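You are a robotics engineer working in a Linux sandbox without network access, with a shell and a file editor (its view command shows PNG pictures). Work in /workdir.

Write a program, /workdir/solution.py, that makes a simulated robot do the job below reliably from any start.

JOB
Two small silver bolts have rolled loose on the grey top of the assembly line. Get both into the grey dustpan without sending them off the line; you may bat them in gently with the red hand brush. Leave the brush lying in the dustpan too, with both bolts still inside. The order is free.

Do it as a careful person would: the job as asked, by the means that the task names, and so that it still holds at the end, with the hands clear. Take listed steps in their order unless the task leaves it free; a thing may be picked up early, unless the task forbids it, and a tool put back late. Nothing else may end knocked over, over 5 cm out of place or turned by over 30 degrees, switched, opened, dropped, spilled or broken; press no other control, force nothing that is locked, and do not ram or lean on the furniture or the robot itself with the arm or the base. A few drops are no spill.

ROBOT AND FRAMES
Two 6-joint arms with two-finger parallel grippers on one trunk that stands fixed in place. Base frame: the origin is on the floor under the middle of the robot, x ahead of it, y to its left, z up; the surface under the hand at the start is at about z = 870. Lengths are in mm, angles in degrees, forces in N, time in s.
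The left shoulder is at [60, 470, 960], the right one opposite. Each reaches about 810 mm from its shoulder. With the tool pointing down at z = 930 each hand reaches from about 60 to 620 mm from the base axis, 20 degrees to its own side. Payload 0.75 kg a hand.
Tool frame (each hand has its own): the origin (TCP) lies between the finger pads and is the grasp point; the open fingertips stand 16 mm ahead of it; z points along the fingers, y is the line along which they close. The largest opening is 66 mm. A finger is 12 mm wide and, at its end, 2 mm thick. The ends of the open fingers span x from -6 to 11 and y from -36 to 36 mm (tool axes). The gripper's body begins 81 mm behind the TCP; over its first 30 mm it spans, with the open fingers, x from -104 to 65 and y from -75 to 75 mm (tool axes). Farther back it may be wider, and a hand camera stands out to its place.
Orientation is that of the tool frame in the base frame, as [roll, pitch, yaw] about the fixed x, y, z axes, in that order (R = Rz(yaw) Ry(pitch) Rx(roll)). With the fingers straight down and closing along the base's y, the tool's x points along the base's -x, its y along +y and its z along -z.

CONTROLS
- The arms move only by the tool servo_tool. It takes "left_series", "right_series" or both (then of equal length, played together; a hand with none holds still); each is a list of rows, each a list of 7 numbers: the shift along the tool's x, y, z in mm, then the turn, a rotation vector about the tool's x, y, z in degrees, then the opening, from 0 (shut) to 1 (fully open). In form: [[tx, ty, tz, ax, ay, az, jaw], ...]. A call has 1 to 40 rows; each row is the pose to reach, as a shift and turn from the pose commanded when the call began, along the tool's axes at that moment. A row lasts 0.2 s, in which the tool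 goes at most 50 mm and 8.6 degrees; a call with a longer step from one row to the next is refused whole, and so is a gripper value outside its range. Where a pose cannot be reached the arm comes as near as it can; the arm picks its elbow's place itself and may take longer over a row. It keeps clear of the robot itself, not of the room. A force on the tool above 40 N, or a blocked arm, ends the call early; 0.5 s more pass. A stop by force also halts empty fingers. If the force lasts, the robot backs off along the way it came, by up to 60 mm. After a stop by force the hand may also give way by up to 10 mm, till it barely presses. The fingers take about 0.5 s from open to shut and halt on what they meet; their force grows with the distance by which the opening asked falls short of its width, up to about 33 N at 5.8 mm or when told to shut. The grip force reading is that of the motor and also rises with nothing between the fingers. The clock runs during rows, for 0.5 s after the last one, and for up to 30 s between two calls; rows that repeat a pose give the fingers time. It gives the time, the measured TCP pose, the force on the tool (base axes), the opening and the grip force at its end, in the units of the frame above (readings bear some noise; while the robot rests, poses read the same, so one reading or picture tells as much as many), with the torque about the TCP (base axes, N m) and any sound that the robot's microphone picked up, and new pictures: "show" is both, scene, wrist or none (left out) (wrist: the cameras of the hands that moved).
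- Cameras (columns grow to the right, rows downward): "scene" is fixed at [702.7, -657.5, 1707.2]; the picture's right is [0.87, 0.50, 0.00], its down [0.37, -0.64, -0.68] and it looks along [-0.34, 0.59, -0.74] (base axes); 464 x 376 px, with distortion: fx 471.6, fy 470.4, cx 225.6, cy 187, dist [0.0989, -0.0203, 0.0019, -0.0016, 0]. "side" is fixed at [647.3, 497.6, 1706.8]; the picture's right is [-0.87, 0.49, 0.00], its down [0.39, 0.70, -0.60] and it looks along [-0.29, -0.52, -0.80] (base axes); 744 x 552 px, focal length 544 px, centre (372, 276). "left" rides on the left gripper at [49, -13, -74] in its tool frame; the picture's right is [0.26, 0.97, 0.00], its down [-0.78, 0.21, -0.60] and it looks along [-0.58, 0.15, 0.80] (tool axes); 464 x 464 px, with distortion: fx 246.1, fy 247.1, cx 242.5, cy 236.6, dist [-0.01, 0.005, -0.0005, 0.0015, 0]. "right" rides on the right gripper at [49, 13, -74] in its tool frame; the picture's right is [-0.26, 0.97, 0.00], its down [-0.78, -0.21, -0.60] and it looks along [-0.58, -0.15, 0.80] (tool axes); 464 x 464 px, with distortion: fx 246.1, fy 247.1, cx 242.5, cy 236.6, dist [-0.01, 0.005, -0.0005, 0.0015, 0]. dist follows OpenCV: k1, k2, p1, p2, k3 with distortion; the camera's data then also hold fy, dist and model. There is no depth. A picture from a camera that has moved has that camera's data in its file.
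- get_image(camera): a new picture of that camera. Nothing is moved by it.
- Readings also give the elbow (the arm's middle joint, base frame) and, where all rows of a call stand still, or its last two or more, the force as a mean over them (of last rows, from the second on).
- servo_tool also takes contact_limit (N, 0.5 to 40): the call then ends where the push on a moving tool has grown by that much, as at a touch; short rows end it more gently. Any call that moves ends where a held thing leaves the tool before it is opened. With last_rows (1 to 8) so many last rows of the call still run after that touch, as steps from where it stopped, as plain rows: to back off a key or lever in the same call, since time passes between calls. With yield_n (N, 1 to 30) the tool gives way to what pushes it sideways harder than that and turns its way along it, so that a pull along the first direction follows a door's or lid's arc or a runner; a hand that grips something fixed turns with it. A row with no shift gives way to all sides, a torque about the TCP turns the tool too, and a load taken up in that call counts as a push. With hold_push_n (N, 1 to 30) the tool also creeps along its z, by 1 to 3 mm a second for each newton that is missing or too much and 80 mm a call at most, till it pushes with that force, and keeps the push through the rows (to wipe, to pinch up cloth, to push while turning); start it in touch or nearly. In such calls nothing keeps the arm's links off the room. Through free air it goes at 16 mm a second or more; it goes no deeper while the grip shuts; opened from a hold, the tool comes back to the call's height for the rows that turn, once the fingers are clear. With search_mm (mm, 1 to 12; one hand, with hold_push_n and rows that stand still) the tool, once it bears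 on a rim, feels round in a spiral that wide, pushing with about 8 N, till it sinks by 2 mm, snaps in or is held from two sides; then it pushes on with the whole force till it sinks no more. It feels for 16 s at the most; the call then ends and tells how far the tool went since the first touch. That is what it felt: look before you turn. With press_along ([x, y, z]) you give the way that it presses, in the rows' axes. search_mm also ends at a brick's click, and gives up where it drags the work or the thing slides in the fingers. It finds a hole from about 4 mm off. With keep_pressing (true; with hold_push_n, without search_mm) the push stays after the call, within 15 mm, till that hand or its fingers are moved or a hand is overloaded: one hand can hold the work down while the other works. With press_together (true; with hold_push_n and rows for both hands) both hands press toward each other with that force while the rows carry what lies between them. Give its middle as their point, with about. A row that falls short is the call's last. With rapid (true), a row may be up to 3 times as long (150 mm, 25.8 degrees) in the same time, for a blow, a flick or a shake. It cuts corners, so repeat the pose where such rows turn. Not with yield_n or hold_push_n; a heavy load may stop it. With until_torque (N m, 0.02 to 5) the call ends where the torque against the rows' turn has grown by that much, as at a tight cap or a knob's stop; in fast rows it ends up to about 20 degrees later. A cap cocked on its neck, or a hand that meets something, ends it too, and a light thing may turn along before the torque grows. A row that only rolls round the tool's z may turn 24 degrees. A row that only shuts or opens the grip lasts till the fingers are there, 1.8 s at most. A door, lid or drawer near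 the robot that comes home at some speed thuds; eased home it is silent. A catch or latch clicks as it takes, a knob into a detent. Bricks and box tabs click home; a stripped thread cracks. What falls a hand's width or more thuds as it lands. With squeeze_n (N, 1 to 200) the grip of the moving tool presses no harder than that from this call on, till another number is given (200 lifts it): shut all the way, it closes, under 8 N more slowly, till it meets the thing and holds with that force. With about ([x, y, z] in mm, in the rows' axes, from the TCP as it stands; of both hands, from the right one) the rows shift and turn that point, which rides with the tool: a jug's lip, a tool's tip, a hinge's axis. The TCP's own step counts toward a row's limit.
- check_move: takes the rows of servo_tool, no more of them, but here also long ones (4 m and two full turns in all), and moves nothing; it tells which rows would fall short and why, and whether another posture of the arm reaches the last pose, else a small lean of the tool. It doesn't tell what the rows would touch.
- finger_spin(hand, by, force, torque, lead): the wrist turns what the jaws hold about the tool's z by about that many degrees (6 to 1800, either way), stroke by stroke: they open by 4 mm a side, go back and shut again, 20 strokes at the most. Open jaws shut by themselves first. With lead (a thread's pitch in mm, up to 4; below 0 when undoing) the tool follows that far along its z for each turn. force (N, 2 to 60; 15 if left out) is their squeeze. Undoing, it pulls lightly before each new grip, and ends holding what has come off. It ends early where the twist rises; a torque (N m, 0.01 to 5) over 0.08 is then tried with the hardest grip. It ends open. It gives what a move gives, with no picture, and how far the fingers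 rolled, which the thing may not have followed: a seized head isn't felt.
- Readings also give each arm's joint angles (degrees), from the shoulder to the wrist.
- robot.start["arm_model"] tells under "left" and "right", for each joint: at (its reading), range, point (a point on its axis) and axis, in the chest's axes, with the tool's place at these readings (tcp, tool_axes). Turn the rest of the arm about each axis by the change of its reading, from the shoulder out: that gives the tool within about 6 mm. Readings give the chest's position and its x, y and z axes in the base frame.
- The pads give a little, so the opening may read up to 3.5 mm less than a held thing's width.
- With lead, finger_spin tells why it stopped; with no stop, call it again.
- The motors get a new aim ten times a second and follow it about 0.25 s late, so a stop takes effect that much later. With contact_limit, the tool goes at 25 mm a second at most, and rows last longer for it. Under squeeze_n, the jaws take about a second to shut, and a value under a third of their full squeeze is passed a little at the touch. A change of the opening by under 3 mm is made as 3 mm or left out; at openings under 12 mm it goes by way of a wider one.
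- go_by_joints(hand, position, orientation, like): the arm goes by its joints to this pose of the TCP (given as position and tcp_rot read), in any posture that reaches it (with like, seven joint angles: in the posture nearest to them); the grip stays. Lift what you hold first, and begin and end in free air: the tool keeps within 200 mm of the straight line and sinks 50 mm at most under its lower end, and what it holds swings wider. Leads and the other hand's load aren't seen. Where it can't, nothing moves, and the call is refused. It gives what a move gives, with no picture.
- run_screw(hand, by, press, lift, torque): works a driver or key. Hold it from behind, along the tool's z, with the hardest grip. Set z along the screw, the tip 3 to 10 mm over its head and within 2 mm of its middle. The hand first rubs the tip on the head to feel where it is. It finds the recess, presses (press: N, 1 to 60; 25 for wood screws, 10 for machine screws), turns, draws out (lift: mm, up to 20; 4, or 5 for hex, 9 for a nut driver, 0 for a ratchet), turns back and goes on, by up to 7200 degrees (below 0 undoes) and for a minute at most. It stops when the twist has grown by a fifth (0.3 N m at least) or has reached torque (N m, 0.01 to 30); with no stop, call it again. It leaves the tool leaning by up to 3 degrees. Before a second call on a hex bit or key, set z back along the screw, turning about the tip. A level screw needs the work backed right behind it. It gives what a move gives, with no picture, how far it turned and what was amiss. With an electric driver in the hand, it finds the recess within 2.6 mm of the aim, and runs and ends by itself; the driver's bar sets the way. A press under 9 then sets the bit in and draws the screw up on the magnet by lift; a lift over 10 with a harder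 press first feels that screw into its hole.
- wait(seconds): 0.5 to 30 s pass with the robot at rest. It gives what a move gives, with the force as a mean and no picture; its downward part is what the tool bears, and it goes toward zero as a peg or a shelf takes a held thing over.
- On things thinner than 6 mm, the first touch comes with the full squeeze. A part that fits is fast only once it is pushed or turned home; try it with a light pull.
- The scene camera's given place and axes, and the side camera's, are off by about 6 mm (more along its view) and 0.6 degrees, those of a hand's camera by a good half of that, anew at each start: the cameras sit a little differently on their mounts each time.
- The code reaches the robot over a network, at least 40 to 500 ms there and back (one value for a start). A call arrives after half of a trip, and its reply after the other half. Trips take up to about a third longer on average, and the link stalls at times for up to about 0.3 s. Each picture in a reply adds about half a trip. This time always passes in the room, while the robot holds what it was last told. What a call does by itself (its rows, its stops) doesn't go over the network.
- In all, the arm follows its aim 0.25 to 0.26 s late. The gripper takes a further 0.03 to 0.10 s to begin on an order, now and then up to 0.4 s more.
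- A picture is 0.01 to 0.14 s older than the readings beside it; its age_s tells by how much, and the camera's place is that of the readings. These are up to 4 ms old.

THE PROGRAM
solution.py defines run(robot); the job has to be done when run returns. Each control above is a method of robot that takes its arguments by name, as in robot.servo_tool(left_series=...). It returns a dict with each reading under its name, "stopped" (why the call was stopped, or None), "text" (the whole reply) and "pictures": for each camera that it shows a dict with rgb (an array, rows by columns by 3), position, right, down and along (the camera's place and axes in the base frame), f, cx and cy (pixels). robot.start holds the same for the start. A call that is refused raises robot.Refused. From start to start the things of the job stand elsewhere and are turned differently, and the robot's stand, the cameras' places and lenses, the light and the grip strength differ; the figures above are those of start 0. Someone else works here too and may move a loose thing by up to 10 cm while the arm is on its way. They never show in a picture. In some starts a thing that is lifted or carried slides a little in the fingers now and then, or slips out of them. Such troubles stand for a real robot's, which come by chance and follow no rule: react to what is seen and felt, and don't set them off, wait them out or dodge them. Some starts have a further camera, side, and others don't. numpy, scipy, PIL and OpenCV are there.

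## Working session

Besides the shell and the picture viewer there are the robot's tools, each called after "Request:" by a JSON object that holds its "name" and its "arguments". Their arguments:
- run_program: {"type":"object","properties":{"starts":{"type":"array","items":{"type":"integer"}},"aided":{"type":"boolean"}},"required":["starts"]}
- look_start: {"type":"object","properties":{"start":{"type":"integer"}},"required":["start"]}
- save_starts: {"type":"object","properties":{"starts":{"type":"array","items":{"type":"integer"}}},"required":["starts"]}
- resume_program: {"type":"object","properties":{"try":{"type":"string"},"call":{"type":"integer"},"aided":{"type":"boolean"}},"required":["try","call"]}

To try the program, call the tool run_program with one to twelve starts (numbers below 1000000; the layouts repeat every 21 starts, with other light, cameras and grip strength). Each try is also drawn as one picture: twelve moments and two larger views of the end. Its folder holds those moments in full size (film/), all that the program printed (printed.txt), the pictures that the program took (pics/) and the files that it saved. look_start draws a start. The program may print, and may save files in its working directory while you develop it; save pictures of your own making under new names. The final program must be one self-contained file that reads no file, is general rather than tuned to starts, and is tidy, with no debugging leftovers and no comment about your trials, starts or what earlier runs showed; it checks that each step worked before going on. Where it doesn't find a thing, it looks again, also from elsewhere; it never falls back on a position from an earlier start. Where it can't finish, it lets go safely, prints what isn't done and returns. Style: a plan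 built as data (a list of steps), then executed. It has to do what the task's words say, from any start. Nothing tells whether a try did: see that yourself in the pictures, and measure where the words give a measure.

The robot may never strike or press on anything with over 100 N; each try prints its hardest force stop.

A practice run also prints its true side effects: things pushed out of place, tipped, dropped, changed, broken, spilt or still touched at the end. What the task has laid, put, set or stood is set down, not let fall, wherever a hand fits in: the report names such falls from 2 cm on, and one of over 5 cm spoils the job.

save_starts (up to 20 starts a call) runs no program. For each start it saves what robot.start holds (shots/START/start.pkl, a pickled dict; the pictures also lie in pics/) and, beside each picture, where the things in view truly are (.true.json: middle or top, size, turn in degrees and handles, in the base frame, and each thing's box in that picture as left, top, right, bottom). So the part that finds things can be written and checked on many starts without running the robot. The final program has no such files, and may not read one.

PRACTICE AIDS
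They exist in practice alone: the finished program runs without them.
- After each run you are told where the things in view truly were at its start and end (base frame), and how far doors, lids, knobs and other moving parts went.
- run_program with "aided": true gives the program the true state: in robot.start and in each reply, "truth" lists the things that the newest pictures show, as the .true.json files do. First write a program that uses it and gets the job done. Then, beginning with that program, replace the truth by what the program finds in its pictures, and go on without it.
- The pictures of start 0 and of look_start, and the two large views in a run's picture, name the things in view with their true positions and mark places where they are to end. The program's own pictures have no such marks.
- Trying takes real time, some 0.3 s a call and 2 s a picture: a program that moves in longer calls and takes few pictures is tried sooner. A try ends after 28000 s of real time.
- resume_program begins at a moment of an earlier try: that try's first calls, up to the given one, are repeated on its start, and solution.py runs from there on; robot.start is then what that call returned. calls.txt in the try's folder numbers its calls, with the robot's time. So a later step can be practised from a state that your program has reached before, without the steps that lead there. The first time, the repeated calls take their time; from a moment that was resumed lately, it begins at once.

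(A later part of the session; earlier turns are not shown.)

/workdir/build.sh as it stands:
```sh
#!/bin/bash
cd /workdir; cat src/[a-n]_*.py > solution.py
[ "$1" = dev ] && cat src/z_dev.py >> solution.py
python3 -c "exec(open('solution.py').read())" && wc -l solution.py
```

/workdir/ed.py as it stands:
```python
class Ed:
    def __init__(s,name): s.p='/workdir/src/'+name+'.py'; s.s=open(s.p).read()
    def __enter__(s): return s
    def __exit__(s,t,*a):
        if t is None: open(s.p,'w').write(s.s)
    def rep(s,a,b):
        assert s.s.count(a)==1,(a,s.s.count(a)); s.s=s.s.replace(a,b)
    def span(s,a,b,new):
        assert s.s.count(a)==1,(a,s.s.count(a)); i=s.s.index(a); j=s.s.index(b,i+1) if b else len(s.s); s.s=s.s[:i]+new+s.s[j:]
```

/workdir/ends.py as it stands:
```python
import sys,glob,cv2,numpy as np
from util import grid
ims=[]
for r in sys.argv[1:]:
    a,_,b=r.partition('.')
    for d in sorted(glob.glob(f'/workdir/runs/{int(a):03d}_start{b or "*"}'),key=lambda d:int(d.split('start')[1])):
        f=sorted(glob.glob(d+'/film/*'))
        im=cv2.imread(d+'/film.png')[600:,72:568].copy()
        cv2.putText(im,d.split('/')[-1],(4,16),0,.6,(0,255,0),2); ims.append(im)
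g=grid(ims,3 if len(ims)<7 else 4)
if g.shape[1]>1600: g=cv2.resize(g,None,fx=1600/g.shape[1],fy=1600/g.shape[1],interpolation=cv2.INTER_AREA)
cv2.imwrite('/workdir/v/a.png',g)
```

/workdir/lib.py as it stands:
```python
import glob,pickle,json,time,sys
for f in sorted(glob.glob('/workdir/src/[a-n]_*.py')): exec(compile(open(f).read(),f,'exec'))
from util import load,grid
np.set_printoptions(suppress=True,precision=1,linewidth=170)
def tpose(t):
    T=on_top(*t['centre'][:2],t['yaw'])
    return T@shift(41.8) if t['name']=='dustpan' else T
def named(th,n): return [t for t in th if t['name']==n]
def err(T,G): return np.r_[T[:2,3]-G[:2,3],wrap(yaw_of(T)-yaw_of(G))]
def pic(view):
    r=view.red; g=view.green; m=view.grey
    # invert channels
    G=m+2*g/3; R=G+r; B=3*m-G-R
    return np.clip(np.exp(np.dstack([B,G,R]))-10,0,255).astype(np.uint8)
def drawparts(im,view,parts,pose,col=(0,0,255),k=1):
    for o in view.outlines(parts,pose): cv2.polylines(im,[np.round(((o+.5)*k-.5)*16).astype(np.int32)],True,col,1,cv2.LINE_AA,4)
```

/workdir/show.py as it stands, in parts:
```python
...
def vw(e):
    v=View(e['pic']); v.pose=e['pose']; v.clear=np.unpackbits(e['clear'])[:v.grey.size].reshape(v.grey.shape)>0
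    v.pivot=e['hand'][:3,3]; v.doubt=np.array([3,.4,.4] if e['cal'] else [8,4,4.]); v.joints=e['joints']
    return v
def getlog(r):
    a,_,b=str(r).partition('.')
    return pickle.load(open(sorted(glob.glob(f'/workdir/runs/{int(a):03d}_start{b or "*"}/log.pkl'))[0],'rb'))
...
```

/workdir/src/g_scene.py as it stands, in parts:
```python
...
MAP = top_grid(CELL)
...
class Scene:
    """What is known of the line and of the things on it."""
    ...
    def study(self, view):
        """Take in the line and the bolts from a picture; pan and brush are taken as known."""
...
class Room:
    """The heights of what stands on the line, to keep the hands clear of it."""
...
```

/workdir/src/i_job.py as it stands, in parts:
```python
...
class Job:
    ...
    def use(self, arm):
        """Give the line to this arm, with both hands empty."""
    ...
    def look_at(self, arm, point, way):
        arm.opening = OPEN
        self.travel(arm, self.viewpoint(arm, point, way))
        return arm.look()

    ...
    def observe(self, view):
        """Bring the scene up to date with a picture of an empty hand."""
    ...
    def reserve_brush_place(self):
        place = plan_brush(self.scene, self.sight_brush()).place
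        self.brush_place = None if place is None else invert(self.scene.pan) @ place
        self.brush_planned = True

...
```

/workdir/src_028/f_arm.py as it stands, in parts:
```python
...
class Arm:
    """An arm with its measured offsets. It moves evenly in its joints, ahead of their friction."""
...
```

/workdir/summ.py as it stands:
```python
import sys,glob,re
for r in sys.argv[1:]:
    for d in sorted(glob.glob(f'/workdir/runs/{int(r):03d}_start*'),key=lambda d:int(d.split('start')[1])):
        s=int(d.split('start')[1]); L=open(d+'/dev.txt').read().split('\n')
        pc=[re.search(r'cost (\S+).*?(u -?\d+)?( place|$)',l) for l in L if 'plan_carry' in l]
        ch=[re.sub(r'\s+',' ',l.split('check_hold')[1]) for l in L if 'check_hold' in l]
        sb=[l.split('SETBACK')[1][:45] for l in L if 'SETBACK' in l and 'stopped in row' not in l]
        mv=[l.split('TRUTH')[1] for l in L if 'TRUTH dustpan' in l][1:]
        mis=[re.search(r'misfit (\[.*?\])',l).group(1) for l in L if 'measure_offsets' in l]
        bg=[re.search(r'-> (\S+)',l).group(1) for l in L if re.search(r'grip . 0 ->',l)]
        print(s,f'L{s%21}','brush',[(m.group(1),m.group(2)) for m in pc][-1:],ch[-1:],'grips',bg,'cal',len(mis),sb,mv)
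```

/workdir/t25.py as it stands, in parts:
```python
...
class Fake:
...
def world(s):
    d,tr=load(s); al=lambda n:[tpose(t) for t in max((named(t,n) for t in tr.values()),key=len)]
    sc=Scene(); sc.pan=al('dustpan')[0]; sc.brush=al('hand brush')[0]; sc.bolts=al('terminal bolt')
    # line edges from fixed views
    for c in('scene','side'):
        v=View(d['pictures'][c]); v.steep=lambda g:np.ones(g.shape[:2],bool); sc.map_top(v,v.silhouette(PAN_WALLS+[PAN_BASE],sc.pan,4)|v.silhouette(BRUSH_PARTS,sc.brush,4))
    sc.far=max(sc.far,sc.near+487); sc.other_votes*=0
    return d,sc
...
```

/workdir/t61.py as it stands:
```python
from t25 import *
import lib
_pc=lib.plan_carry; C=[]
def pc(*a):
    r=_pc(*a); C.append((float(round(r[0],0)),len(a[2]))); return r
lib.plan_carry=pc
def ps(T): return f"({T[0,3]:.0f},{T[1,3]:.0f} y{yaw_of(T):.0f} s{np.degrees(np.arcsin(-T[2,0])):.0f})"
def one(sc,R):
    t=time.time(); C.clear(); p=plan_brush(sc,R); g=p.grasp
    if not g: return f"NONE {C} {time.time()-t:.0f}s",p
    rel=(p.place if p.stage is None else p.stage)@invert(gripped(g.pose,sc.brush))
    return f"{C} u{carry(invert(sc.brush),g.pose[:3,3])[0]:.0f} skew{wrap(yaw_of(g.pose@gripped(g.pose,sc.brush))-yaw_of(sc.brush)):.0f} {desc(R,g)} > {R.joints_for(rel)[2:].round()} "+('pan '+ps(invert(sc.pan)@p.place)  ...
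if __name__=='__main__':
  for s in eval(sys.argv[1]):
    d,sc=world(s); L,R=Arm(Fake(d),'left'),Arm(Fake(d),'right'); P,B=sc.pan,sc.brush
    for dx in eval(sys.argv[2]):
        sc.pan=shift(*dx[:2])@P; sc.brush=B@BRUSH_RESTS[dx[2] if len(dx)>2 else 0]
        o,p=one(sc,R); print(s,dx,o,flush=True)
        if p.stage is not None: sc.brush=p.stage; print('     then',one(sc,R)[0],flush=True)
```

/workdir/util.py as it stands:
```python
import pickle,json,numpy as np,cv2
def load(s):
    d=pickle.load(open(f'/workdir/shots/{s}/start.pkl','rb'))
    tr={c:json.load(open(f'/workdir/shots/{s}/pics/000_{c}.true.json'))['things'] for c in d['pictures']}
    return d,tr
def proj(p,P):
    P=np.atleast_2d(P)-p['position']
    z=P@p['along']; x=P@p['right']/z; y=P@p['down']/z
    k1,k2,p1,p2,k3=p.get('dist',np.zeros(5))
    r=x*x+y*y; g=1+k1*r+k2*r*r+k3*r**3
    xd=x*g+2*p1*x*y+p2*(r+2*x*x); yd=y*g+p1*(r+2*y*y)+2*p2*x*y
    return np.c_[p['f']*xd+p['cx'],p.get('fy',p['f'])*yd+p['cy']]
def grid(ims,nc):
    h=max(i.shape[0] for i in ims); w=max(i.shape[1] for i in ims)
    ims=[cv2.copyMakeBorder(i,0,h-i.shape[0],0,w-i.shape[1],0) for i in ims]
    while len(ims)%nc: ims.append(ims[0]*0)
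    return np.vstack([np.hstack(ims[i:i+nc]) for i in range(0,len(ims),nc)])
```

Request:
{"name": "run_program", "arguments": {"starts": [258,300,69,27,321,342], "aided": true}}

```text
start 258: the program ran to its end; ended at 406 s after 164 calls; force stops 0; side effects: none; picture: runs/030_start258/film.png
truly, at the start (base frame, mm): terminal bolt middle [611.0, 215.0, 875.0], turned -136.0 degrees; dustpan middle [602.0, 50.0, 902.0], turned 0.0 degrees; terminal bolt middle [732.0, 239.0, 875.0], turned -147.0 degrees; hand brush middle [727.0, -170.0, 909.0], turned 158.0 degrees
truly, at the end (base frame, mm): terminal bolt middle [624.0, 130.0, 879.0], turned -172.0 degrees; dustpan middle [602.0, 50.0, 902.0], turned 0.0 degrees; terminal bolt middle [626.0, 104.0, 879.0], turned -176.0 degrees; hand brush middle [632.0, -6.0, 912.0], turned 59.0 degrees; wired breaker chassis middle [486.0, -636.0, 915.0], turned -89.0 degrees; wired breaker chassis middle [488.0, -756.0, 915.0], turned -89.0 degrees; wired breaker chassis middle [664.0, -518.0, 915.0], turned -91.0 degrees
Both bolts and the brush lie in the dustpan.
pics 25 cpu 57

start 300: the program ran to its end; ended at 350 s after 143 calls; force stops 0; side effects: none; picture: runs/030_start300/film.png
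truly, at the start (base frame, mm): terminal bolt middle [611.0, 214.0, 875.0], turned -136.0 degrees; dustpan middle [602.0, 50.0, 902.0], turned 0.0 degrees; terminal bolt middle [732.0, 238.0, 875.0], turned -147.0 degrees; hand brush middle [727.0, -170.0, 909.0], turned 158.0 degrees
truly, at the end (base frame, mm): terminal bolt middle [717.0, 146.0, 879.0], turned 169.0 degrees; dustpan middle [695.0, 72.0, 902.0], turned 0.0 degrees; terminal bolt middle [733.0, 89.0, 879.0], turned -148.0 degrees; hand brush middle [727.0, -170.0, 909.0], turned 158.0 degrees; wired breaker chassis middle [486.0, -637.0, 915.0], turned -89.0 degrees; wired breaker chassis middle [487.0, -756.0, 915.0], turned -89.0 degrees; wired breaker chassis middle [664.0, -518.0, 915.0], turned -91.0 degrees
Setback in 'lay the brush in the dustpan': the brush cannot be brought to the pan
Setback in 'lay the brush in the dustpan': the brush cannot be brought to the pan
Setback in 'lay the brush in the dustpan': the brush cannot be brought to the pan
Setback in 'lay the brush in the dustpan': the brush cannot be brought to the pan
Setback in 'lay the brush in the dustpan': the brush cannot be brought to the pan
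Setback in 'lay the brush in the dustpan': the brush cannot be brought to the pan
Setback in 'lay the brush in the dustpan': the brush cannot be brought to the pan
Setback in 'lay the brush in the dustpan': the brush cannot be brought to the pan
Not done: lay the brush in the dustpan
pics 30 cpu 60

start 69: the program ran to its end; ended at 333 s after 139 calls; force stops 2, the hardest at 40 N; side effects: none; picture: runs/030_start69/film.png
truly, at the start (base frame, mm): terminal bolt middle [611.0, 214.0, 875.0], turned -136.0 degrees; dustpan middle [602.0, 50.0, 902.0], turned 0.0 degrees; terminal bolt middle [732.0, 238.0, 875.0], turned -147.0 degrees; hand brush middle [727.0, -170.0, 909.0], turned 158.0 degrees
truly, at the end (base frame, mm): terminal bolt middle [632.0, 118.0, 879.0], turned 168.0 degrees; dustpan middle [602.0, 50.0, 902.0], turned 0.0 degrees; terminal bolt middle [630.0, 83.0, 879.0], turned 164.0 degrees; hand brush middle [702.0, 26.0, 913.0], turned -150.0 degrees; wired breaker chassis middle [486.0, -637.0, 915.0], turned -89.0 degrees; wired breaker chassis middle [487.0, -756.0, 915.0], turned -89.0 degrees; wired breaker chassis middle [664.0, -518.0, 915.0], turned -91.0 degrees
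Both bolts and the brush lie in the dustpan.
pics 23 cpu 47

start 27: the program ran to its end; ended at 356 s after 141 calls; force stops 1, the hardest at 40 N; side effects: none; picture: runs/030_start27/film.png
truly, at the start (base frame, mm): terminal bolt middle [611.0, 215.0, 875.0], turned -136.0 degrees; dustpan middle [602.0, 50.0, 902.0], turned 0.0 degrees; terminal bolt middle [732.0, 239.0, 875.0], turned -147.0 degrees; hand brush middle [727.0, -170.0, 909.0], turned 158.0 degrees
truly, at the end (base frame, mm): terminal bolt middle [638.0, 96.0, 879.0], turned -95.0 degrees; dustpan middle [602.0, 50.0, 902.0], turned 0.0 degrees; terminal bolt middle [620.0, 125.0, 879.0], turned -180.0 degrees; hand brush middle [678.0, 70.0, 913.0], turned -109.0 degrees; wired breaker chassis middle [486.0, -636.0, 915.0], turned -89.0 degrees; wired breaker chassis middle [488.0, -756.0, 915.0], turned -89.0 degrees; wired breaker chassis middle [664.0, -518.0, 915.0], turned -91.0 degrees
Both bolts and the brush lie in the dustpan.
pics 23 cpu 49

start 321: the program ran to its end; ended at 315 s after 130 calls; force stops 0; side effects: none; picture: runs/030_start321/film.png
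truly, at the start (base frame, mm): terminal bolt middle [611.0, 214.0, 875.0], turned -136.0 degrees; dustpan middle [602.0, 50.0, 902.0], turned 0.0 degrees; terminal bolt middle [732.0, 238.0, 875.0], turned -147.0 degrees; hand brush middle [727.0, -170.0, 909.0], turned 158.0 degrees
truly, at the end (base frame, mm): terminal bolt middle [618.0, 125.0, 879.0], turned 175.0 degrees; dustpan middle [602.0, 50.0, 902.0], turned 0.0 degrees; terminal bolt middle [626.0, 78.0, 879.0], turned 166.0 degrees; hand brush middle [684.0, 59.0, 913.0], turned -132.0 degrees; wired breaker chassis middle [486.0, -637.0, 915.0], turned -89.0 degrees; wired breaker chassis middle [487.0, -756.0, 915.0], turned -89.0 degrees; wired breaker chassis middle [664.0, -518.0, 915.0], turned -91.0 degrees
Both bolts and the brush lie in the dustpan.
pics 23 cpu 46

start 342: the program ran to its end; ended at 356 s after 136 calls; force stops 0; side effects: none; picture: runs/030_start342/film.png
truly, at the start (base frame, mm): terminal bolt middle [611.0, 215.0, 875.0], turned -136.0 degrees; dustpan middle [602.0, 50.0, 902.0], turned 0.0 degrees; terminal bolt middle [732.0, 239.0, 875.0], turned -147.0 degrees; hand brush middle [727.0, -170.0, 909.0], turned 158.0 degrees
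truly, at the end (base frame, mm): terminal bolt middle [622.0, 128.0, 879.0], turned -171.0 degrees; dustpan middle [602.0, 50.0, 902.0], turned 0.0 degrees; terminal bolt middle [629.0, 84.0, 879.0], turned 165.0 degrees; hand brush middle [682.0, 71.0, 913.0], turned -120.0 degrees; wired breaker chassis middle [486.0, -636.0, 915.0], turned -89.0 degrees; wired breaker chassis middle [488.0, -756.0, 915.0], turned -89.0 degrees; wired breaker chassis middle [664.0, -518.0, 915.0], turned -91.0 degrees
Both bolts and the brush lie in the dustpan.
pics 23 cpu 48
```

```bash
cd /workdir; python3 summ.py 30 | cut -c1-260; grep -n "TRUTH d\|plan_carry\|study" runs/030_start300/dev.txt | cut -c1-200 | sed -n '1,40p' | grep -v "^.*study" ; grep study runs/030_start300/dev.txt | tail -9 | cut -c1-170 | head -4
```

```text
27 L6 brush [('174', 'u -37')] [' [-0. -0. 0. -0. 34.1 -0. ] match 0.88 droop 0 truth tilt [31]'] grips ['31.4', '6.4', '37.2'] cal 2 [] []
69 L6 brush [('181', 'u 94')] [' [ 0. 0. 0. 0. -5. -0.] match 0.73 droop 0 truth tilt [1]'] grips ['11.9', '6.2', '36.3'] cal 2 [] []
258 L6 brush [('156', 'u -37')] [' [0. 0. 0. 0. 0. 0.] match 0.66 droop 0 truth tilt [1]'] grips ['6.2', '6.2', '35.9', '21.4'] cal 2 [] []
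300 L6 brush [('inf', None)] [] grips ['6.6', '32.0'] cal 2 [' the brush cannot be brought to the pan', ' the brush cannot be brought to the pan', ' the brush cannot be brought to the pan', ' the brush cannot be brought to the pan', ' the brush cannot be broug
321 L6 brush [('186', 'u 94')] [' [-0. -0. -0. 0. 15.8 -0. ] match 0.76 droop 0 truth tilt [14]'] grips ['11.9', '6.1', '36.7'] cal 2 [] []
342 L6 brush [('190', 'u -78')] [' [-0. -0. 0. -0. 22.3 -0. ] match 0.70 droop 0 truth tilt [20]'] grips ['6.5', '6.5', '37.2'] cal 2 [] []
2:[0 0] TRUTH dustpan [602.  50. 902.] 0
21:[19 51] TRUTH dustpan [695.  72. 902.] 0
41:[27 78] plan_carry cost inf 
42:[27 78] plan_carry cost inf 
139:[101 264] plan_carry cost inf 
140:[101 264] plan_carry cost inf 
146:[106 272] plan_carry cost inf 
147:[106 272] plan_carry cost inf 
153:[111 282] plan_carry cost inf 
154:[111 282] plan_carry cost inf 
160:[116 291] plan_carry cost inf 
161:[116 291] plan_carry cost inf 
168:[122 303] plan_carry cost inf 
169:[122 303] plan_carry cost inf 
175:[127 312] plan_carry cost inf 
176:[127 312] plan_carry cost inf 
182:[132 321] plan_carry cost inf 
183:[132 321] plan_carry cost inf 
[98 256] study shown (743,68,0 y-145) (735,121,0 y94) known 3+0 edges 507 894 brush (729,-192,0 y157)
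[101 264] study shown (742,71,0 y178) (735,121,0 y94) known 2+0 edges 507 891 brush (728,-192,0 y157)
[106 272] study shown (743,72,0 y-172) (735,121,0 y94) known 2+0 edges 507 888 brush (729,-192,0 y157)
[111 282] study shown (742,72,0 y-178) (735,121,0 y94) known 2+0 edges 507 888 brush (728,-192,0 y157)
```

```bash
cd /workdir; cat t63.py; grep -n "plan_carry\|let_go\|check_hold\|TRUTH h" runs/030_start258/dev.txt | cut -c1-200
```

```text
from t61 import *
d,sc=world(6); R=Arm(Fake(d),'right'); L=Arm(Fake(d),'left'); B=sc.brush; sc.far=891; sc.bolts=[on_top(620,128,0),on_top(631,103,0)]
for dx in ((0,0),(10,10),(-10,-10)):
    sc.brush=shift(*dx)@B; o,p=one(sc,R); print(dx,o,flush=True)
    if p.stage is not None: sc.brush=p.stage; print('     then',one(sc,R)[0],flush=True)
4:[0 0] TRUTH hand brush [ 727. -170.  909.] 158
31:[20 51] plan_carry cost 200 [ 656. -160.   57.] lean 47 roll 0 open 66 q [ 38.  53.  42. -40.  60.  72.] u 79 place (708,18,3 y-146) in pan (60,-12,3 y-144)
32:[20 51] plan_carry cost inf 
84:[59 157] let_go [628. 103.  29.] lean 30 roll 0 open 22 q [-37.  55.  38.  20.  65. -39.]
120:[92 228] let_go [635.  85.  31.] lean 35 roll 0 open 22 q [-39.  57.  35.  24.  62. -41.]
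130:[101 247] plan_carry cost 201 [ 642. -154.   57.] lean 47 roll 0 open 66 q [ 39.  51.  46. -41.  59.  75.] u 94 place (695,45,3 y-134) in pan (48,12,3 y-132)
131:[101 247] plan_carry cost 123 [ 670. -166.   58.] lean 50 roll 0 open 66 q [ 37.  55.  40. -43.  58.  73.] u 64 place (570,-310,0 y120) in pan (-67,-346,0 y122)
132:[101 247] plan_carry cost 165 [ 589. -341.   65.] lean 40 roll 0 open 54 q [   1.   49.   44.   41.   96. -100.] u -37 place (633,-25,3 y58) in pan (-12,-60,3 y60)
152:[128 306] let_go [ 537. -253.   61.] lean 50 roll 0 open 66 q [ 42.  41.  66. -46.  86. 115.]
154:[130 314] TRUTH hand brush [ 568. -294.  909.] 121
157:[130 314] plan_carry cost 164 [ 585. -344.   65.] lean 40 roll 0 open 54 q [   1.   48.   47.   41.   95. -101.] u -37 place (633,-25,3 y58) in pan (-12,-60,3 y60)
158:[130 314] plan_carry cost 29 [ 549. -281.   57.] lean 16 roll 0 open 66 q [  16.   40.   56.   18.   87. -101.] u 37 place (600,-310,0 y15) in pan (-37,-345,0 y17)
159:[130 314] plan_carry cost 156 [ 565. -320.   65.] lean 40 roll 0 open 54 q [ 22.  16. 102. -27.  26.  47.] u -37 place (633,-25,3 y58) in pan (-12,-60,3 y60)
170:[145 360] TRUTH hand brush [ 591.  -29. 1042.] 60
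173:[145 360] check_hold [0. 0. 0. 0. 0. 0.] match 0.66 droop 0 truth tilt [1]
184:[156 380] let_go [613. -58.  68.] lean 40 roll 0 open 54 q [ 32.  53.  37.  23.  54. -29.]
186:[162 391] TRUTH hand brush [632.  -6. 912.] 59
```

```bash
cd /workdir; cat > t71.py <<'E'
from t61 import *
from show import getlog,vw
L=getlog(sys.argv[1]); upto=int(sys.argv[2]); sc=Scene()
for i,e in enumerate(L[:upto+1]):
    if not e['cal']: continue
    sc.pan,sc.brush=e['pan'],e['brush']; sc.study(vw(e)); print(i,e['side'],e['caller'][-1],sc.near,sc.far,end=' | ')
e=L[upto]; sc.bolts=e['bolts']; sc.brush=e['brush']
d,_=world(6); R=Arm(Fake(d),'right'); R.base,R.offsets,R.camera_error,R.mount,R.shoulder=e['calib']
print(); print(one(sc,R)[0])
im=np.dstack([np.clip(sc.other_votes*40,0,255),np.clip(sc.bare_votes*40,0,255),Room(sc).heights.clip(0,100)*2.5]).astype(np.uint8)
cv2.imwrite('v/a.png',cv2.resize(im[::-1,::-1],None,fx=2,fy=2,interpolation=0)); print(MAP[0,0],MAP[-1,-1])
pickle.dump((sc,e['calib']),open('sc300.pkl','wb'))
sc.near=400; print(one(sc,R)[0])
sc.bare_votes+=(sc.other_votes==0); print(one(sc,R)[0])
E
python3 t71.py 30.300 23 | cut -c1-900; python3 show.py 30.300 0 1 2 3 4 5 6 7; cp v/a.png v/b.png; python3 t71.py 30.300 23 >/dev/null
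```

```text
8 right sight_brush 549.0 876.0 | 13 right watch_pan 447.0 882.0 | 14 left take_bolt 447.0 885.0 | 15 left take_bolt 447.0 885.0 | 16 right watch_pan 447.0 885.0 | 17 left inspect_pan 447.0 888.0 | 18 left take_bolt 447.0 888.0 | 19 left take_bolt 447.0 888.0 | 20 right watch_pan 447.0 888.0 | 21 left inspect_pan 447.0 888.0 | 22 right sight_brush 447.0 885.0 | 23 right sight_brush 447.0 885.0 | 
NONE [(inf, 75), (inf, 262)] 3s
[ 150. -750.  870.] [999. 747. 870.]
NONE [(inf, 75), (inf, 259)] 3s
[(inf, 75), (115.0, 565), (228.0, 75)] u64 skew7 lean 50 roll 0 q [ 40 -43  58  74] > [ 46. -43. 103. 118.] STAGE (550,-310 y105 s0) 5s
```

View /workdir/v/a.png

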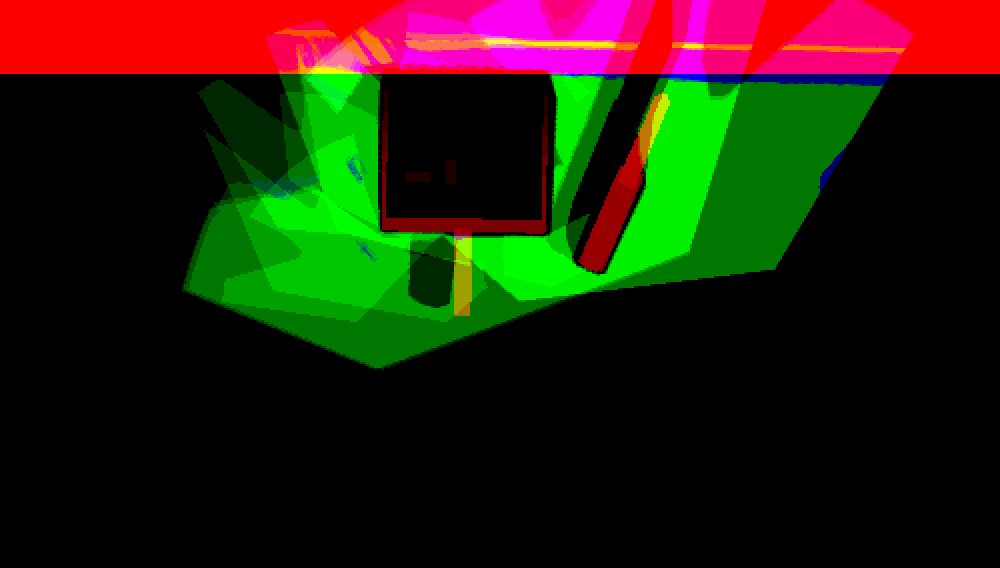

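```bash
cd /workdir; sed -n '21,137p' runs/030_start300/dev.txt | grep "TRUTH\|plan_bolt_rel\|let_go\|find_pan\|measure\|inspect\|grip l" | cut -c1-190; sed -n '118,130p' runs/030_start300/dev.txt | cut -c1-160
```

```text
[19 51] TRUTH dustpan [695.  72. 902.] 0
[19 51] find_pan 0.82 n71 (748,55,0 y-5) d 98.2
[21 58] find_pan 0.75 n98 (752,55,0 y-4) d 3.3
[23 64] find_pan 0.79 n88 (745,58,0 y-3) d 5.0
[25 68] find_pan 0.76 n81 (756,58,0 y-5) d 8.7
[25 68] measure_offsets right off [-0.5 -0.   0.2 -2.4  0.9 -5.1] cam [ 2.4  1.5 -4.6  0.   0.1 -0.1] mount [-2.8 -2.3  3.6] pan (741,51,0 y-1) misfit [0.3 0.2 0.4 0.4] scores [0.82, 0.75, 0
[30 96] find_pan 0.80 n105 (730,72,0 y-1) d 23.9
[32 101] find_pan 0.78 n67 (736,80,0 y-2) d 29.6
[35 112] find_pan 0.75 n82 (726,67,0 y-2) d 21.8
[37 118] find_pan 0.77 n95 (730,74,0 y-1) d 24.9
[37 118] measure_offsets left off [-0.6 -0.1  0.  -0.6 -1.1 -2.2] cam [-5.5  0.6  0.2  0.   0.  -0. ] mount [ 4.8  0.5 -0.3] pan (733,65,0 y-0) misfit [0.3 0.2 0.3 0.3] scores [0.8, 0.78, 0.
[38 118] find_pan 0.77 n103 (738,49,0 y-1) d 3.7
[50 147] grip l 0 -> 6.6 z 18.5 F 27
[50 147] plan_bolt_release cost 143 [716. 124.  42.] lean 47 roll 0 open 23 q [-27.  56.  40.   1.  38.   2.] in pan [-20.   70.   31.7]
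[55 163] TRUTH terminal bolt [706. 145. 945.] 154
[55 163] find_pan 0.81 n105 (739,50,0 y-1) d 2.1
[60 174] grip l 13 -> 13.3 z 42.0 F 12
[61 175] grip l 23 -> 22.2 z 40.4 F 11
[63 180] let_go [716. 124.  42.] lean 47 roll 0 open 23 q [-27.  56.  40.   1.  38.   2.]
[67 188] TRUTH terminal bolt [717. 146. 879.] 169
[67 188] look #17 left inspect_pan lean 34
[67 188] find_pan 0.82 n103 (740,52,0 y-1) d 0.9
[82 220] grip l 0 -> 32.0 z 19.1 F 29
[82 220] plan_bolt_release cost 270 [714.  96.  54.] lean 52 roll 0 open 48 q [-29.  57.  39.   1.  33.   2.] in pan [-20.   40.   43.9]
[85 229] TRUTH terminal bolt [706. 115. 960.] -129
[85 229] find_pan 0.78 n93 (739,50,0 y-1) d 2.2
[89 238] grip l 39 -> 38.6 z 54.3 F 12
[90 239] grip l 48 -> 48.0 z 53.7 F 24
[92 243] let_go [714.  96.  54.] lean 52 roll 0 open 48 q [-29.  57.  39.   1.  33.   2.]
[98 256] TRUTH terminal bolt [733.  89. 879.] -148
[98 256] look #21 left inspect_pan lean 34
[98 256] find_pan 0.80 n100 (740,52,0 y-1) d 0.1
[84 229] move l to [707. 100.  99.] err [ 1.6 -1.2  3.9] rot 0.8 w 32.0 el 38.2 F 29
[85 229] TRUTH terminal bolt [706. 115. 960.] -129
[85 229] look #20 right watch_pan lean 36
[85 229] find_pan 0.78 n93 (739,50,0 y-1) d 2.2
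[86 232] move l to [710.  98.  84.] err [-0.1 -0.  -0.8] rot 0.3 w 32.0 el 38.5 F 21
[87 235] move l to [712.  97.  70.] err [-1.  -1.2 -2.8] rot 0.4 w 32.0 el 38.8 F 10
[88 236] move l to [714.  96.  54.] err [-0.   1.3  3.1] rot 0.4 w 32.0 el 39.7 F 7 T
[89 238] grip l 39 -> 38.6 z 54.3 F 12
[90 239] grip l 48 -> 48.0 z 53.7 F 24
[91 241] move l to [710. 102.  84.] err [ 0.8 -1.5 -0.7] rot 0.4 w 48.0 el 38.5 F 10 T
[92 243] move l to [704. 104. 116.] err [ 1.8 -0.4 -0.2] rot 0.3 w 48.0 el 37.0 F 23
[92 243] let_go [714.  96.  54.] lean 52 roll 0 open 48 q [-29.  57.  39.   1.  33.   2.]
[97 256] move l to [603. 141. 174.] err [ 1.9  0.4 -1.7] rot 0.1 w 65.9 el 52.1 F 25
```

```bash
cd /workdir; cat > e71.py <<'E'
from ed import Ed
with Ed('i_job') as e:
    e.rep('''    def reserve_brush_place(self):
        place =''','''    def reserve_brush_place(self):
        """Look over the near part of the line, where the brush may have to be set down, and plan the brush's way."""
        self.use(self.right)
        self.observe(self.look_at(self.right, (self.scene.far - 340, -280), (0, 0, 2, 300)))
        place =''')
E
python3 e71.py && ./build.sh dev; sed -n 18,24p runs/030_start300/calls.txt | cut -c1-150;  sed -n 19,23p runs/028_start258/calls.txt | cut -c1-150; sed -n 20,23p runs/028_start300/calls.txt | cut -c1-150; grep -l "TRUTH dustpan \[6[89]\|TRUTH dustpan \[5[0-4]" runs/0[12]*start{6,27,48,69,90,111,132,153,216,237,279}/dev.txt 2>/dev/null
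```

```text
1829 solution.py
18 51.0 s servo_tool
19 51.4 s get_image
20 58.2 s servo_tool
21 58.6 s get_image
22 63.8 s servo_tool
23 64.1 s get_image
24 67.6 s servo_tool
19 47.5 s servo_tool
20 47.6 s get_image
21 57.8 s servo_tool
22 64.1 s servo_tool
23 64.2 s get_image
20 57.3 s servo_tool
21 57.6 s get_image
22 70.0 s servo_tool
23 76.6 s servo_tool
runs/020_start69/dev.txt
runs/025_start132/dev.txt
```

Request:
{"name": "resume_program", "arguments": {"try": "030_start300", "call": 20, "aided": true}}

```text
start 300: the program ran to its end; ended at 469 s after 151 calls; force stops 0; side effects: none; picture: runs/031_start300/film.png
truly, at the start (base frame, mm): terminal bolt middle [611.0, 214.0, 875.0], turned -136.0 degrees; dustpan middle [602.0, 50.0, 902.0], turned 0.0 degrees; terminal bolt middle [732.0, 238.0, 875.0], turned -147.0 degrees; hand brush middle [727.0, -170.0, 909.0], turned 158.0 degrees
truly, at the end (base frame, mm): terminal bolt middle [713.0, 147.0, 879.0], turned 158.0 degrees; dustpan middle [695.0, 72.0, 902.0], turned 0.0 degrees; terminal bolt middle [726.0, 97.0, 879.0], turned -141.0 degrees; hand brush middle [698.0, -2.0, 912.0], turned 48.0 degrees; wired breaker chassis middle [486.0, -637.0, 915.0], turned -89.0 degrees; wired breaker chassis middle [487.0, -756.0, 915.0], turned -89.0 degrees; wired breaker chassis middle [664.0, -518.0, 915.0], turned -91.0 degrees
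Both bolts and the brush lie in the dustpan.
pics 26 cpu 48
```

```bash
cd /workdir; python3 summ.py 31 | cut -c1-250; grep "plan_carry\|let_go\|check_hold\|TRUTH h\|plan_bolt_rel" runs/031_start300/dev.txt | cut -c1-190; python3 ends.py 31
```

```text
300 L6 brush [('182', 'u -79')] [' [-0. -0. 0. 0. 48.6 -0. ] match 0.10 droop 0 truth tilt [45]'] grips ['6.6', '32.0', '36.3', '21.4'] cal 2 [] []
[0 0] TRUTH hand brush [ 727. -170.  909.] 158
[19 110] plan_carry cost inf 
[19 110] plan_carry cost 116 [ 668. -165.   58.] lean 50 roll 0 open 66 q [ 37.  55.  41. -43.  58.  74.] u 64 place (510,-220,0 y120) in pan (-224,-277,0 y121)
[19 110] plan_carry cost 175 [ 549. -288.   67.] lean 44 roll 0 open 54 q [   7.   49.   47.   43.  101. -107.] u -79 place (701,-19,3 y47) in pan (-36,-72,3 y48)
[43 186] plan_bolt_release cost 143 [714. 126.  42.] lean 47 roll 0 open 23 q [-27.  56.  39.   1.  39.   1.] in pan [-20.   70.   31.7]
[56 220] let_go [714. 126.  42.] lean 47 roll 0 open 23 q [-27.  56.  39.   1.  39.   1.]
[75 261] plan_bolt_release cost 274 [712.  97.  54.] lean 52 roll 0 open 48 q [-29.  57.  38.   2.  34.   1.] in pan [-20.   40.   43.9]
[85 284] let_go [712.  97.  54.] lean 52 roll 0 open 48 q [-29.  57.  38.   2.  34.   1.]
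[93 303] plan_carry cost inf 
[93 303] plan_carry cost 116 [ 668. -165.   58.] lean 50 roll 0 open 66 q [ 37.  55.  41. -43.  58.  74.] u 64 place (510,-220,0 y120) in pan (-222,-278,0 y121)
[93 303] plan_carry cost 183 [ 549. -288.   67.] lean 44 roll 0 open 54 q [   7.   49.   47.   43.  101. -107.] u -79 place (700,-18,3 y47) in pan (-36,-72,3 y48)
[119 367] let_go [ 478. -165.   59.] lean 50 roll 0 open 66 q [ 52.  47.  55. -43.  97. 119.]
[121 374] TRUTH hand brush [ 508. -208.  909.] 120
[121 374] plan_carry cost 183 [ 545. -293.   67.] lean 44 roll 0 open 54 q [   6.   46.   52.   43.   98. -108.] u -79 place (700,-18,3 y47) in pan (-36,-72,3 y48)
[121 374] plan_carry cost 34 [ 490. -191.   56.] lean 0 roll 0 open 66 q [ 33.  34.  65.   2.  80. -81.] u 37 place (510,-220,0 y60) in pan (-222,-278,0 y61)
[121 374] plan_carry cost 182 [ 471. -288.   67.] lean 44 roll 0 open 54 q [ 11.   8. 116.  60.  38. -86.] u -79 place (700,-18,3 y47) in pan (-36,-72,3 y48)
[132 415] TRUTH hand brush [ 626.  -55. 1025.] 48
[132 415] check_hold [-0.  -0.   0.   0.  48.6 -0. ] match 0.10 droop 0 truth tilt [45]
[144 443] let_go [646. -77.  68.] lean 44 roll 0 open 54 q [ 31.  52.  41.  18.  44. -18.]
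[149 453] TRUTH hand brush [698.  -2. 912.] 48
```

View /workdir/runs/031_start300/film.png

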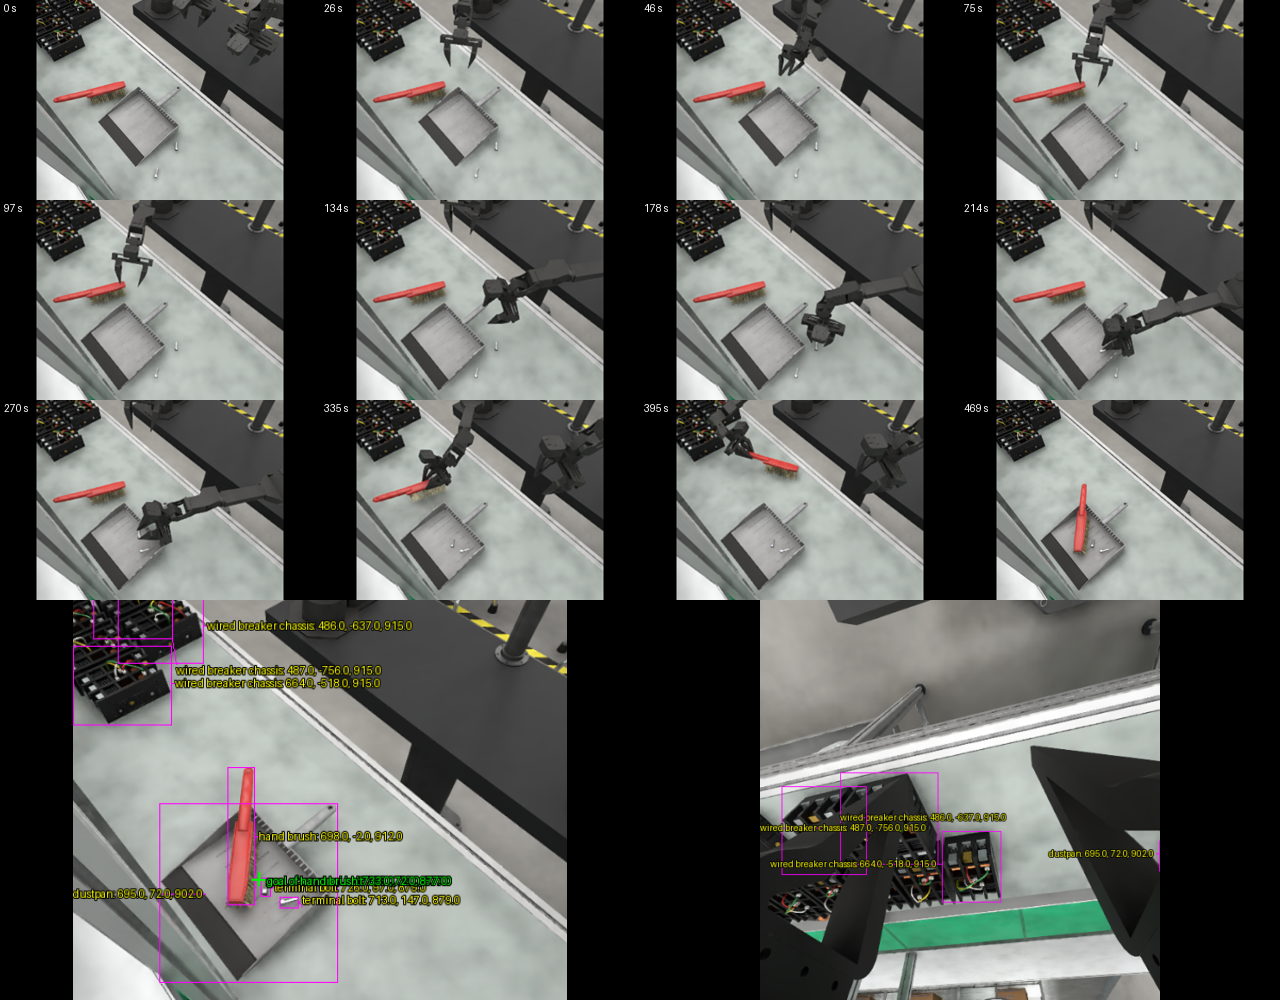

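```bash
cd /workdir; cat > e72.py <<'E'
from ed import Ed
with Ed('h_plans') as e:
    e.rep("np.interp(x, (-64, -38), (65, 38))","np.interp(x, (-80, -64, -38), (110, 65, 38))")
E
python3 e72.py && ./build.sh dev; timeout 400 python3 t61.py "[6]" "[(0,0),(56,-8),(93,22)]" | cut -c1-200; grep -n "TRUTH dustpan" runs/020_start69/dev.txt runs/025_start132/dev.txt | cut -c1-120
```

```text
1829 solution.py
6 (0, 0) [(246.0, 415), (120.0, 531), (172.0, 415)] u64 skew7 lean 52 roll 0 q [ 37 -48  59  69] > [ 56. -47.  99. 115.] STAGE (504,-220 y120 s-0) 11s
     then [(172.0, 415), (35.0, 538), (172.0, 415)] u-63 skew0 lean 50 roll 0 q [  53   46  100 -114] > [ 36.  41.  55. -59.] pan (0,-48 y72 s-0) 15s
6 (56, -8) [(inf, 456), (131.0, 511), (185.0, 456)] u64 skew7 lean 50 roll 0 q [ 34 -44  61  66] > [ 56. -46.  98. 114.] STAGE (504,-220 y120 s0) 12s
     then [(185.0, 456), (35.0, 521), (185.0, 456)] u-63 skew0 lean 50 roll 0 q [  53   46  100 -114] > [ 44.  15.  36. -20.] pan (-36,-12 y48 s-0) 17s
6 (93, 22) [(inf, 378), (119.0, 553), (235.0, 378)] u64 skew7 lean 52 roll 0 q [ 37 -48  59  69] > [ 56. -47.  99. 115.] STAGE (504,-220 y120 s-0) 11s
     then [(235.0, 378), (35.0, 563), (235.0, 378)] u-63 skew0 lean 50 roll 0 q [  53   46  100 -114] > [ 33.  18.  42. -24.] pan (-36,-72 y48 s-0) 17s
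runs/020_start69/dev.txt:2:[0 0] TRUTH dustpan [602.  50. 902.] 0
runs/020_start69/dev.txt:18:[21 41] TRUTH dustpan [687.  64. 902.] -1
runs/025_start132/dev.txt:2:[0 0] TRUTH dustpan [602.  50. 902.] 0
runs/025_start132/dev.txt:15:[14 29] TRUTH dustpan [505.  68. 902.] -1
```

Request:
{"name": "resume_program", "arguments": {"try": "028_start258", "call": 20, "aided": true}}

```text
start 258: the program ran to its end; ended at 464 s after 165 calls; force stops 2, the hardest at 40 N; side effects: none; picture: runs/032_start258/film.png
truly, at the start (base frame, mm): terminal bolt middle [611.0, 215.0, 875.0], turned -136.0 degrees; dustpan middle [602.0, 50.0, 902.0], turned 0.0 degrees; terminal bolt middle [732.0, 239.0, 875.0], turned -147.0 degrees; hand brush middle [727.0, -170.0, 909.0], turned 158.0 degrees
truly, at the end (base frame, mm): terminal bolt middle [690.0, 92.0, 879.0], turned 164.0 degrees; dustpan middle [661.0, 27.0, 902.0], turned 0.0 degrees; terminal bolt middle [671.0, 124.0, 879.0], turned -159.0 degrees; hand brush middle [668.0, -41.0, 912.0], turned 48.0 degrees; wired breaker chassis middle [486.0, -636.0, 915.0], turned -89.0 degrees; wired breaker chassis middle [488.0, -756.0, 915.0], turned -89.0 degrees; wired breaker chassis middle [664.0, -518.0, 915.0], turned -91.0 degrees
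Both bolts and the brush lie in the dustpan.
pics 29 cpu 61
```

Request:
{"name": "resume_program", "arguments": {"try": "028_start300", "call": 21, "aided": true}}

```text
start 300: the program ran to its end; ended at 508 s after 161 calls; force stops 0; side effects: none; picture: runs/033_start300/film.png
truly, at the start (base frame, mm): terminal bolt middle [611.0, 214.0, 875.0], turned -136.0 degrees; dustpan middle [602.0, 50.0, 902.0], turned 0.0 degrees; terminal bolt middle [732.0, 238.0, 875.0], turned -147.0 degrees; hand brush middle [727.0, -170.0, 909.0], turned 158.0 degrees
truly, at the end (base frame, mm): terminal bolt middle [691.0, 120.0, 879.0], turned 173.0 degrees; dustpan middle [658.0, 42.0, 902.0], turned 1.0 degrees; terminal bolt middle [681.0, 109.0, 879.0], turned 147.0 degrees; hand brush middle [688.0, 4.0, 915.0], turned 31.0 degrees; wired breaker chassis middle [486.0, -637.0, 915.0], turned -89.0 degrees; wired breaker chassis middle [487.0, -756.0, 915.0], turned -89.0 degrees; wired breaker chassis middle [664.0, -518.0, 915.0], turned -91.0 degrees
Both bolts and the brush lie in the dustpan.
pics 30 cpu 64
```

```bash
cd /workdir; python3 summ.py 32 33 | cut -c1-250; for r in 032_start258 033_start300; do grep "let_go\|check_hold\|TRUTH h\|STOP" runs/$r/dev.txt | cut -c1-150; done; grep -A22 check_hold runs/033_start300/dev.txt | cut -c1-140; python3 - <<'E'
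import cv2,numpy as np
ims=[cv2.imread(f'/workdir/runs/{r}/film.png')[600:,70:570] for r in ('032_start258','033_start300')]
cv2.imwrite('/workdir/v/a.png',np.hstack(ims))
E
```

```text
258 L6 brush [('188', 'u -62')] [' [-0. -0. 0. 0. 29.3 -0. ] match 0.69 droop 0 truth tilt [27]'] grips ['6.6', '6.2', '35.9', '21.4'] cal 2 [] []
300 L6 brush [('188', 'u -63')] [' [ 0. 0. 0. -0. 3.8 -0. ] match 0.70 droop 0 truth tilt [11]'] grips ['6.2', '6.2', '36.7', '21.4'] cal 2 [] []
[0 0] TRUTH hand brush [ 727. -170.  909.] 158
[55 197] let_go [681.  60.  42.] lean 47 roll 0 open 23 q [-32.  57.  38.   1.  39.   2.]
[78 246] STOP stopped in row 9 (left hand): the force on the tool passed its limit at 40 N (the readings are from after the stop); the commanded elbow
[89 265] STOP stopped in row 8 (left hand): the force on the tool passed its limit at 40 N (the readings are from after the stop); the commanded elbow
[91 268] let_go [680.  81.  38.] lean 40 roll 0 open 22 q [-31.  60.  30.   1.  51.   2.]
[131 365] let_go [ 483. -165.   57.] lean 50 roll -0 open 66 q [ 52.  49.  52. -44.  99. 117.]
[133 372] TRUTH hand brush [ 513. -204.  909.] 121
[147 418] TRUTH hand brush [ 607.  -80. 1028.] 49
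[147 418] check_hold [-0.  -0.   0.   0.  29.3 -0. ] match 0.69 droop 0 truth tilt [27]
[158 440] let_go [ 625. -112.   69.] lean 35 roll -0 open 54 q [ 30.  48.  45.  14.  54. -17.]
[163 448] TRUTH hand brush [668. -41. 912.] 48
[0 0] TRUTH hand brush [ 727. -170.  909.] 158
[56 227] let_go [677.  93.  43.] lean 44 roll 0 open 22 q [-34.  54.  40.  19.  46. -26.]
[87 294] let_go [679.  95.  38.] lean 40 roll 0 open 22 q [-30.  56.  36.   1.  50.   2.]
[125 397] let_go [ 524. -246.   55.] lean 50 roll 0 open 66 q [ 42.  50.  50. -42. 101. 121.]
[129 408] TRUTH hand brush [ 541. -295.  909.] 104
[142 457] TRUTH hand brush [ 630.  -18. 1050.] 49
[142 457] check_hold [ 0.   0.   0.  -0.   3.8 -0. ] match 0.70 droop 0 truth tilt [11]
[155 484] let_go [636. -62.  68.] lean 51 roll 10 open 54 q [ 30.  50.  48.  36.  38. -26.]
[159 491] TRUTH hand brush [688.   4. 915.] 31
[142 457] check_hold [ 0.   0.   0.  -0.   3.8 -0. ] match 0.70 droop 0 truth tilt [11]
[143 462] move r to [619. -71. 148.] err [-0.2 -1.9 -0.6] rot 0.2 w 21.4 el 48.2 F 9
[145 467] move r to [630. -65.  98.] err [-0.8  0.3  1.6] rot 0.1 w 21.4 el 48.0 F 2
[146 469] move r to [633. -63.  84.] err [-1.1 -0.4  0.1] rot 0.1 w 21.4 el 48.8 F 16
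[147 471] move r to [636. -62.  68.] err [-0.7 -1.8  4.6] rot 0.9 w 21.4 el 49.9 F 13 T
[148 472] move r to [636. -62.  64.] err [-2.2 -1.9  6.1] rot 0.8 w 21.4 el 50.1 F 7 T
[149 474] move r to [636. -62.  60.] err [-1.  -1.2  7.5] rot 1.0 w 21.4 el 50.5 F 10 T
[150 476] move r to [636. -62.  56.] err [-0.3 -1.3 10.7] rot 1.3 w 21.4 el 50.8 F 13 T
[151 477] ease z 67.6 F [10.5, 5.0, 2.3]
[152 478] grip r 28 -> 26.1 z 66.5 F 12
[153 480] grip r 54 -> 54.2 z 65.2 F 14
[154 482] move r to [633. -69.  95.] err [-1.4  0.1 -4.3] rot 0.5 w 54.2 el 50.3 F 10 T
[155 484] move r to [626. -72. 121.] err [ 1.1 -2.  -8.4] rot 0.9 w 54.2 el 50.2 F 21
[155 484] let_go [636. -62.  68.] lean 51 roll 10 open 54 q [ 30.  50.  48.  36.  38. -26.]
[158 491] move r to [566. -88. 161.] err [ 0.7 -0.3 -1.6] rot 0.4 w 65.9 el 55.2 F 26
[159 491] TRUTH hand brush [688.   4. 915.] 31
[159 491] look #29 right inspect_pan lean 38
[159 491] find_pan 0.74 n77 (703,24,0 y-0) d 1.5
[159 491] study shown (705,93,0 y82) (684,94,0 y-173) known 2+0 edges 390 891 brush (685,26,40 y31 up-0.11)
[160 501] move l to [290. 450. 270.] err [-1.   0.2  1.3] rot 0.4 w 65.9 el 98.1 F 10
[161 508] move r to [ 290. -450.  270.] err [-1.  -0.2 -0.2] rot 0.3 w 65.9 el 97.1 F 15
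```

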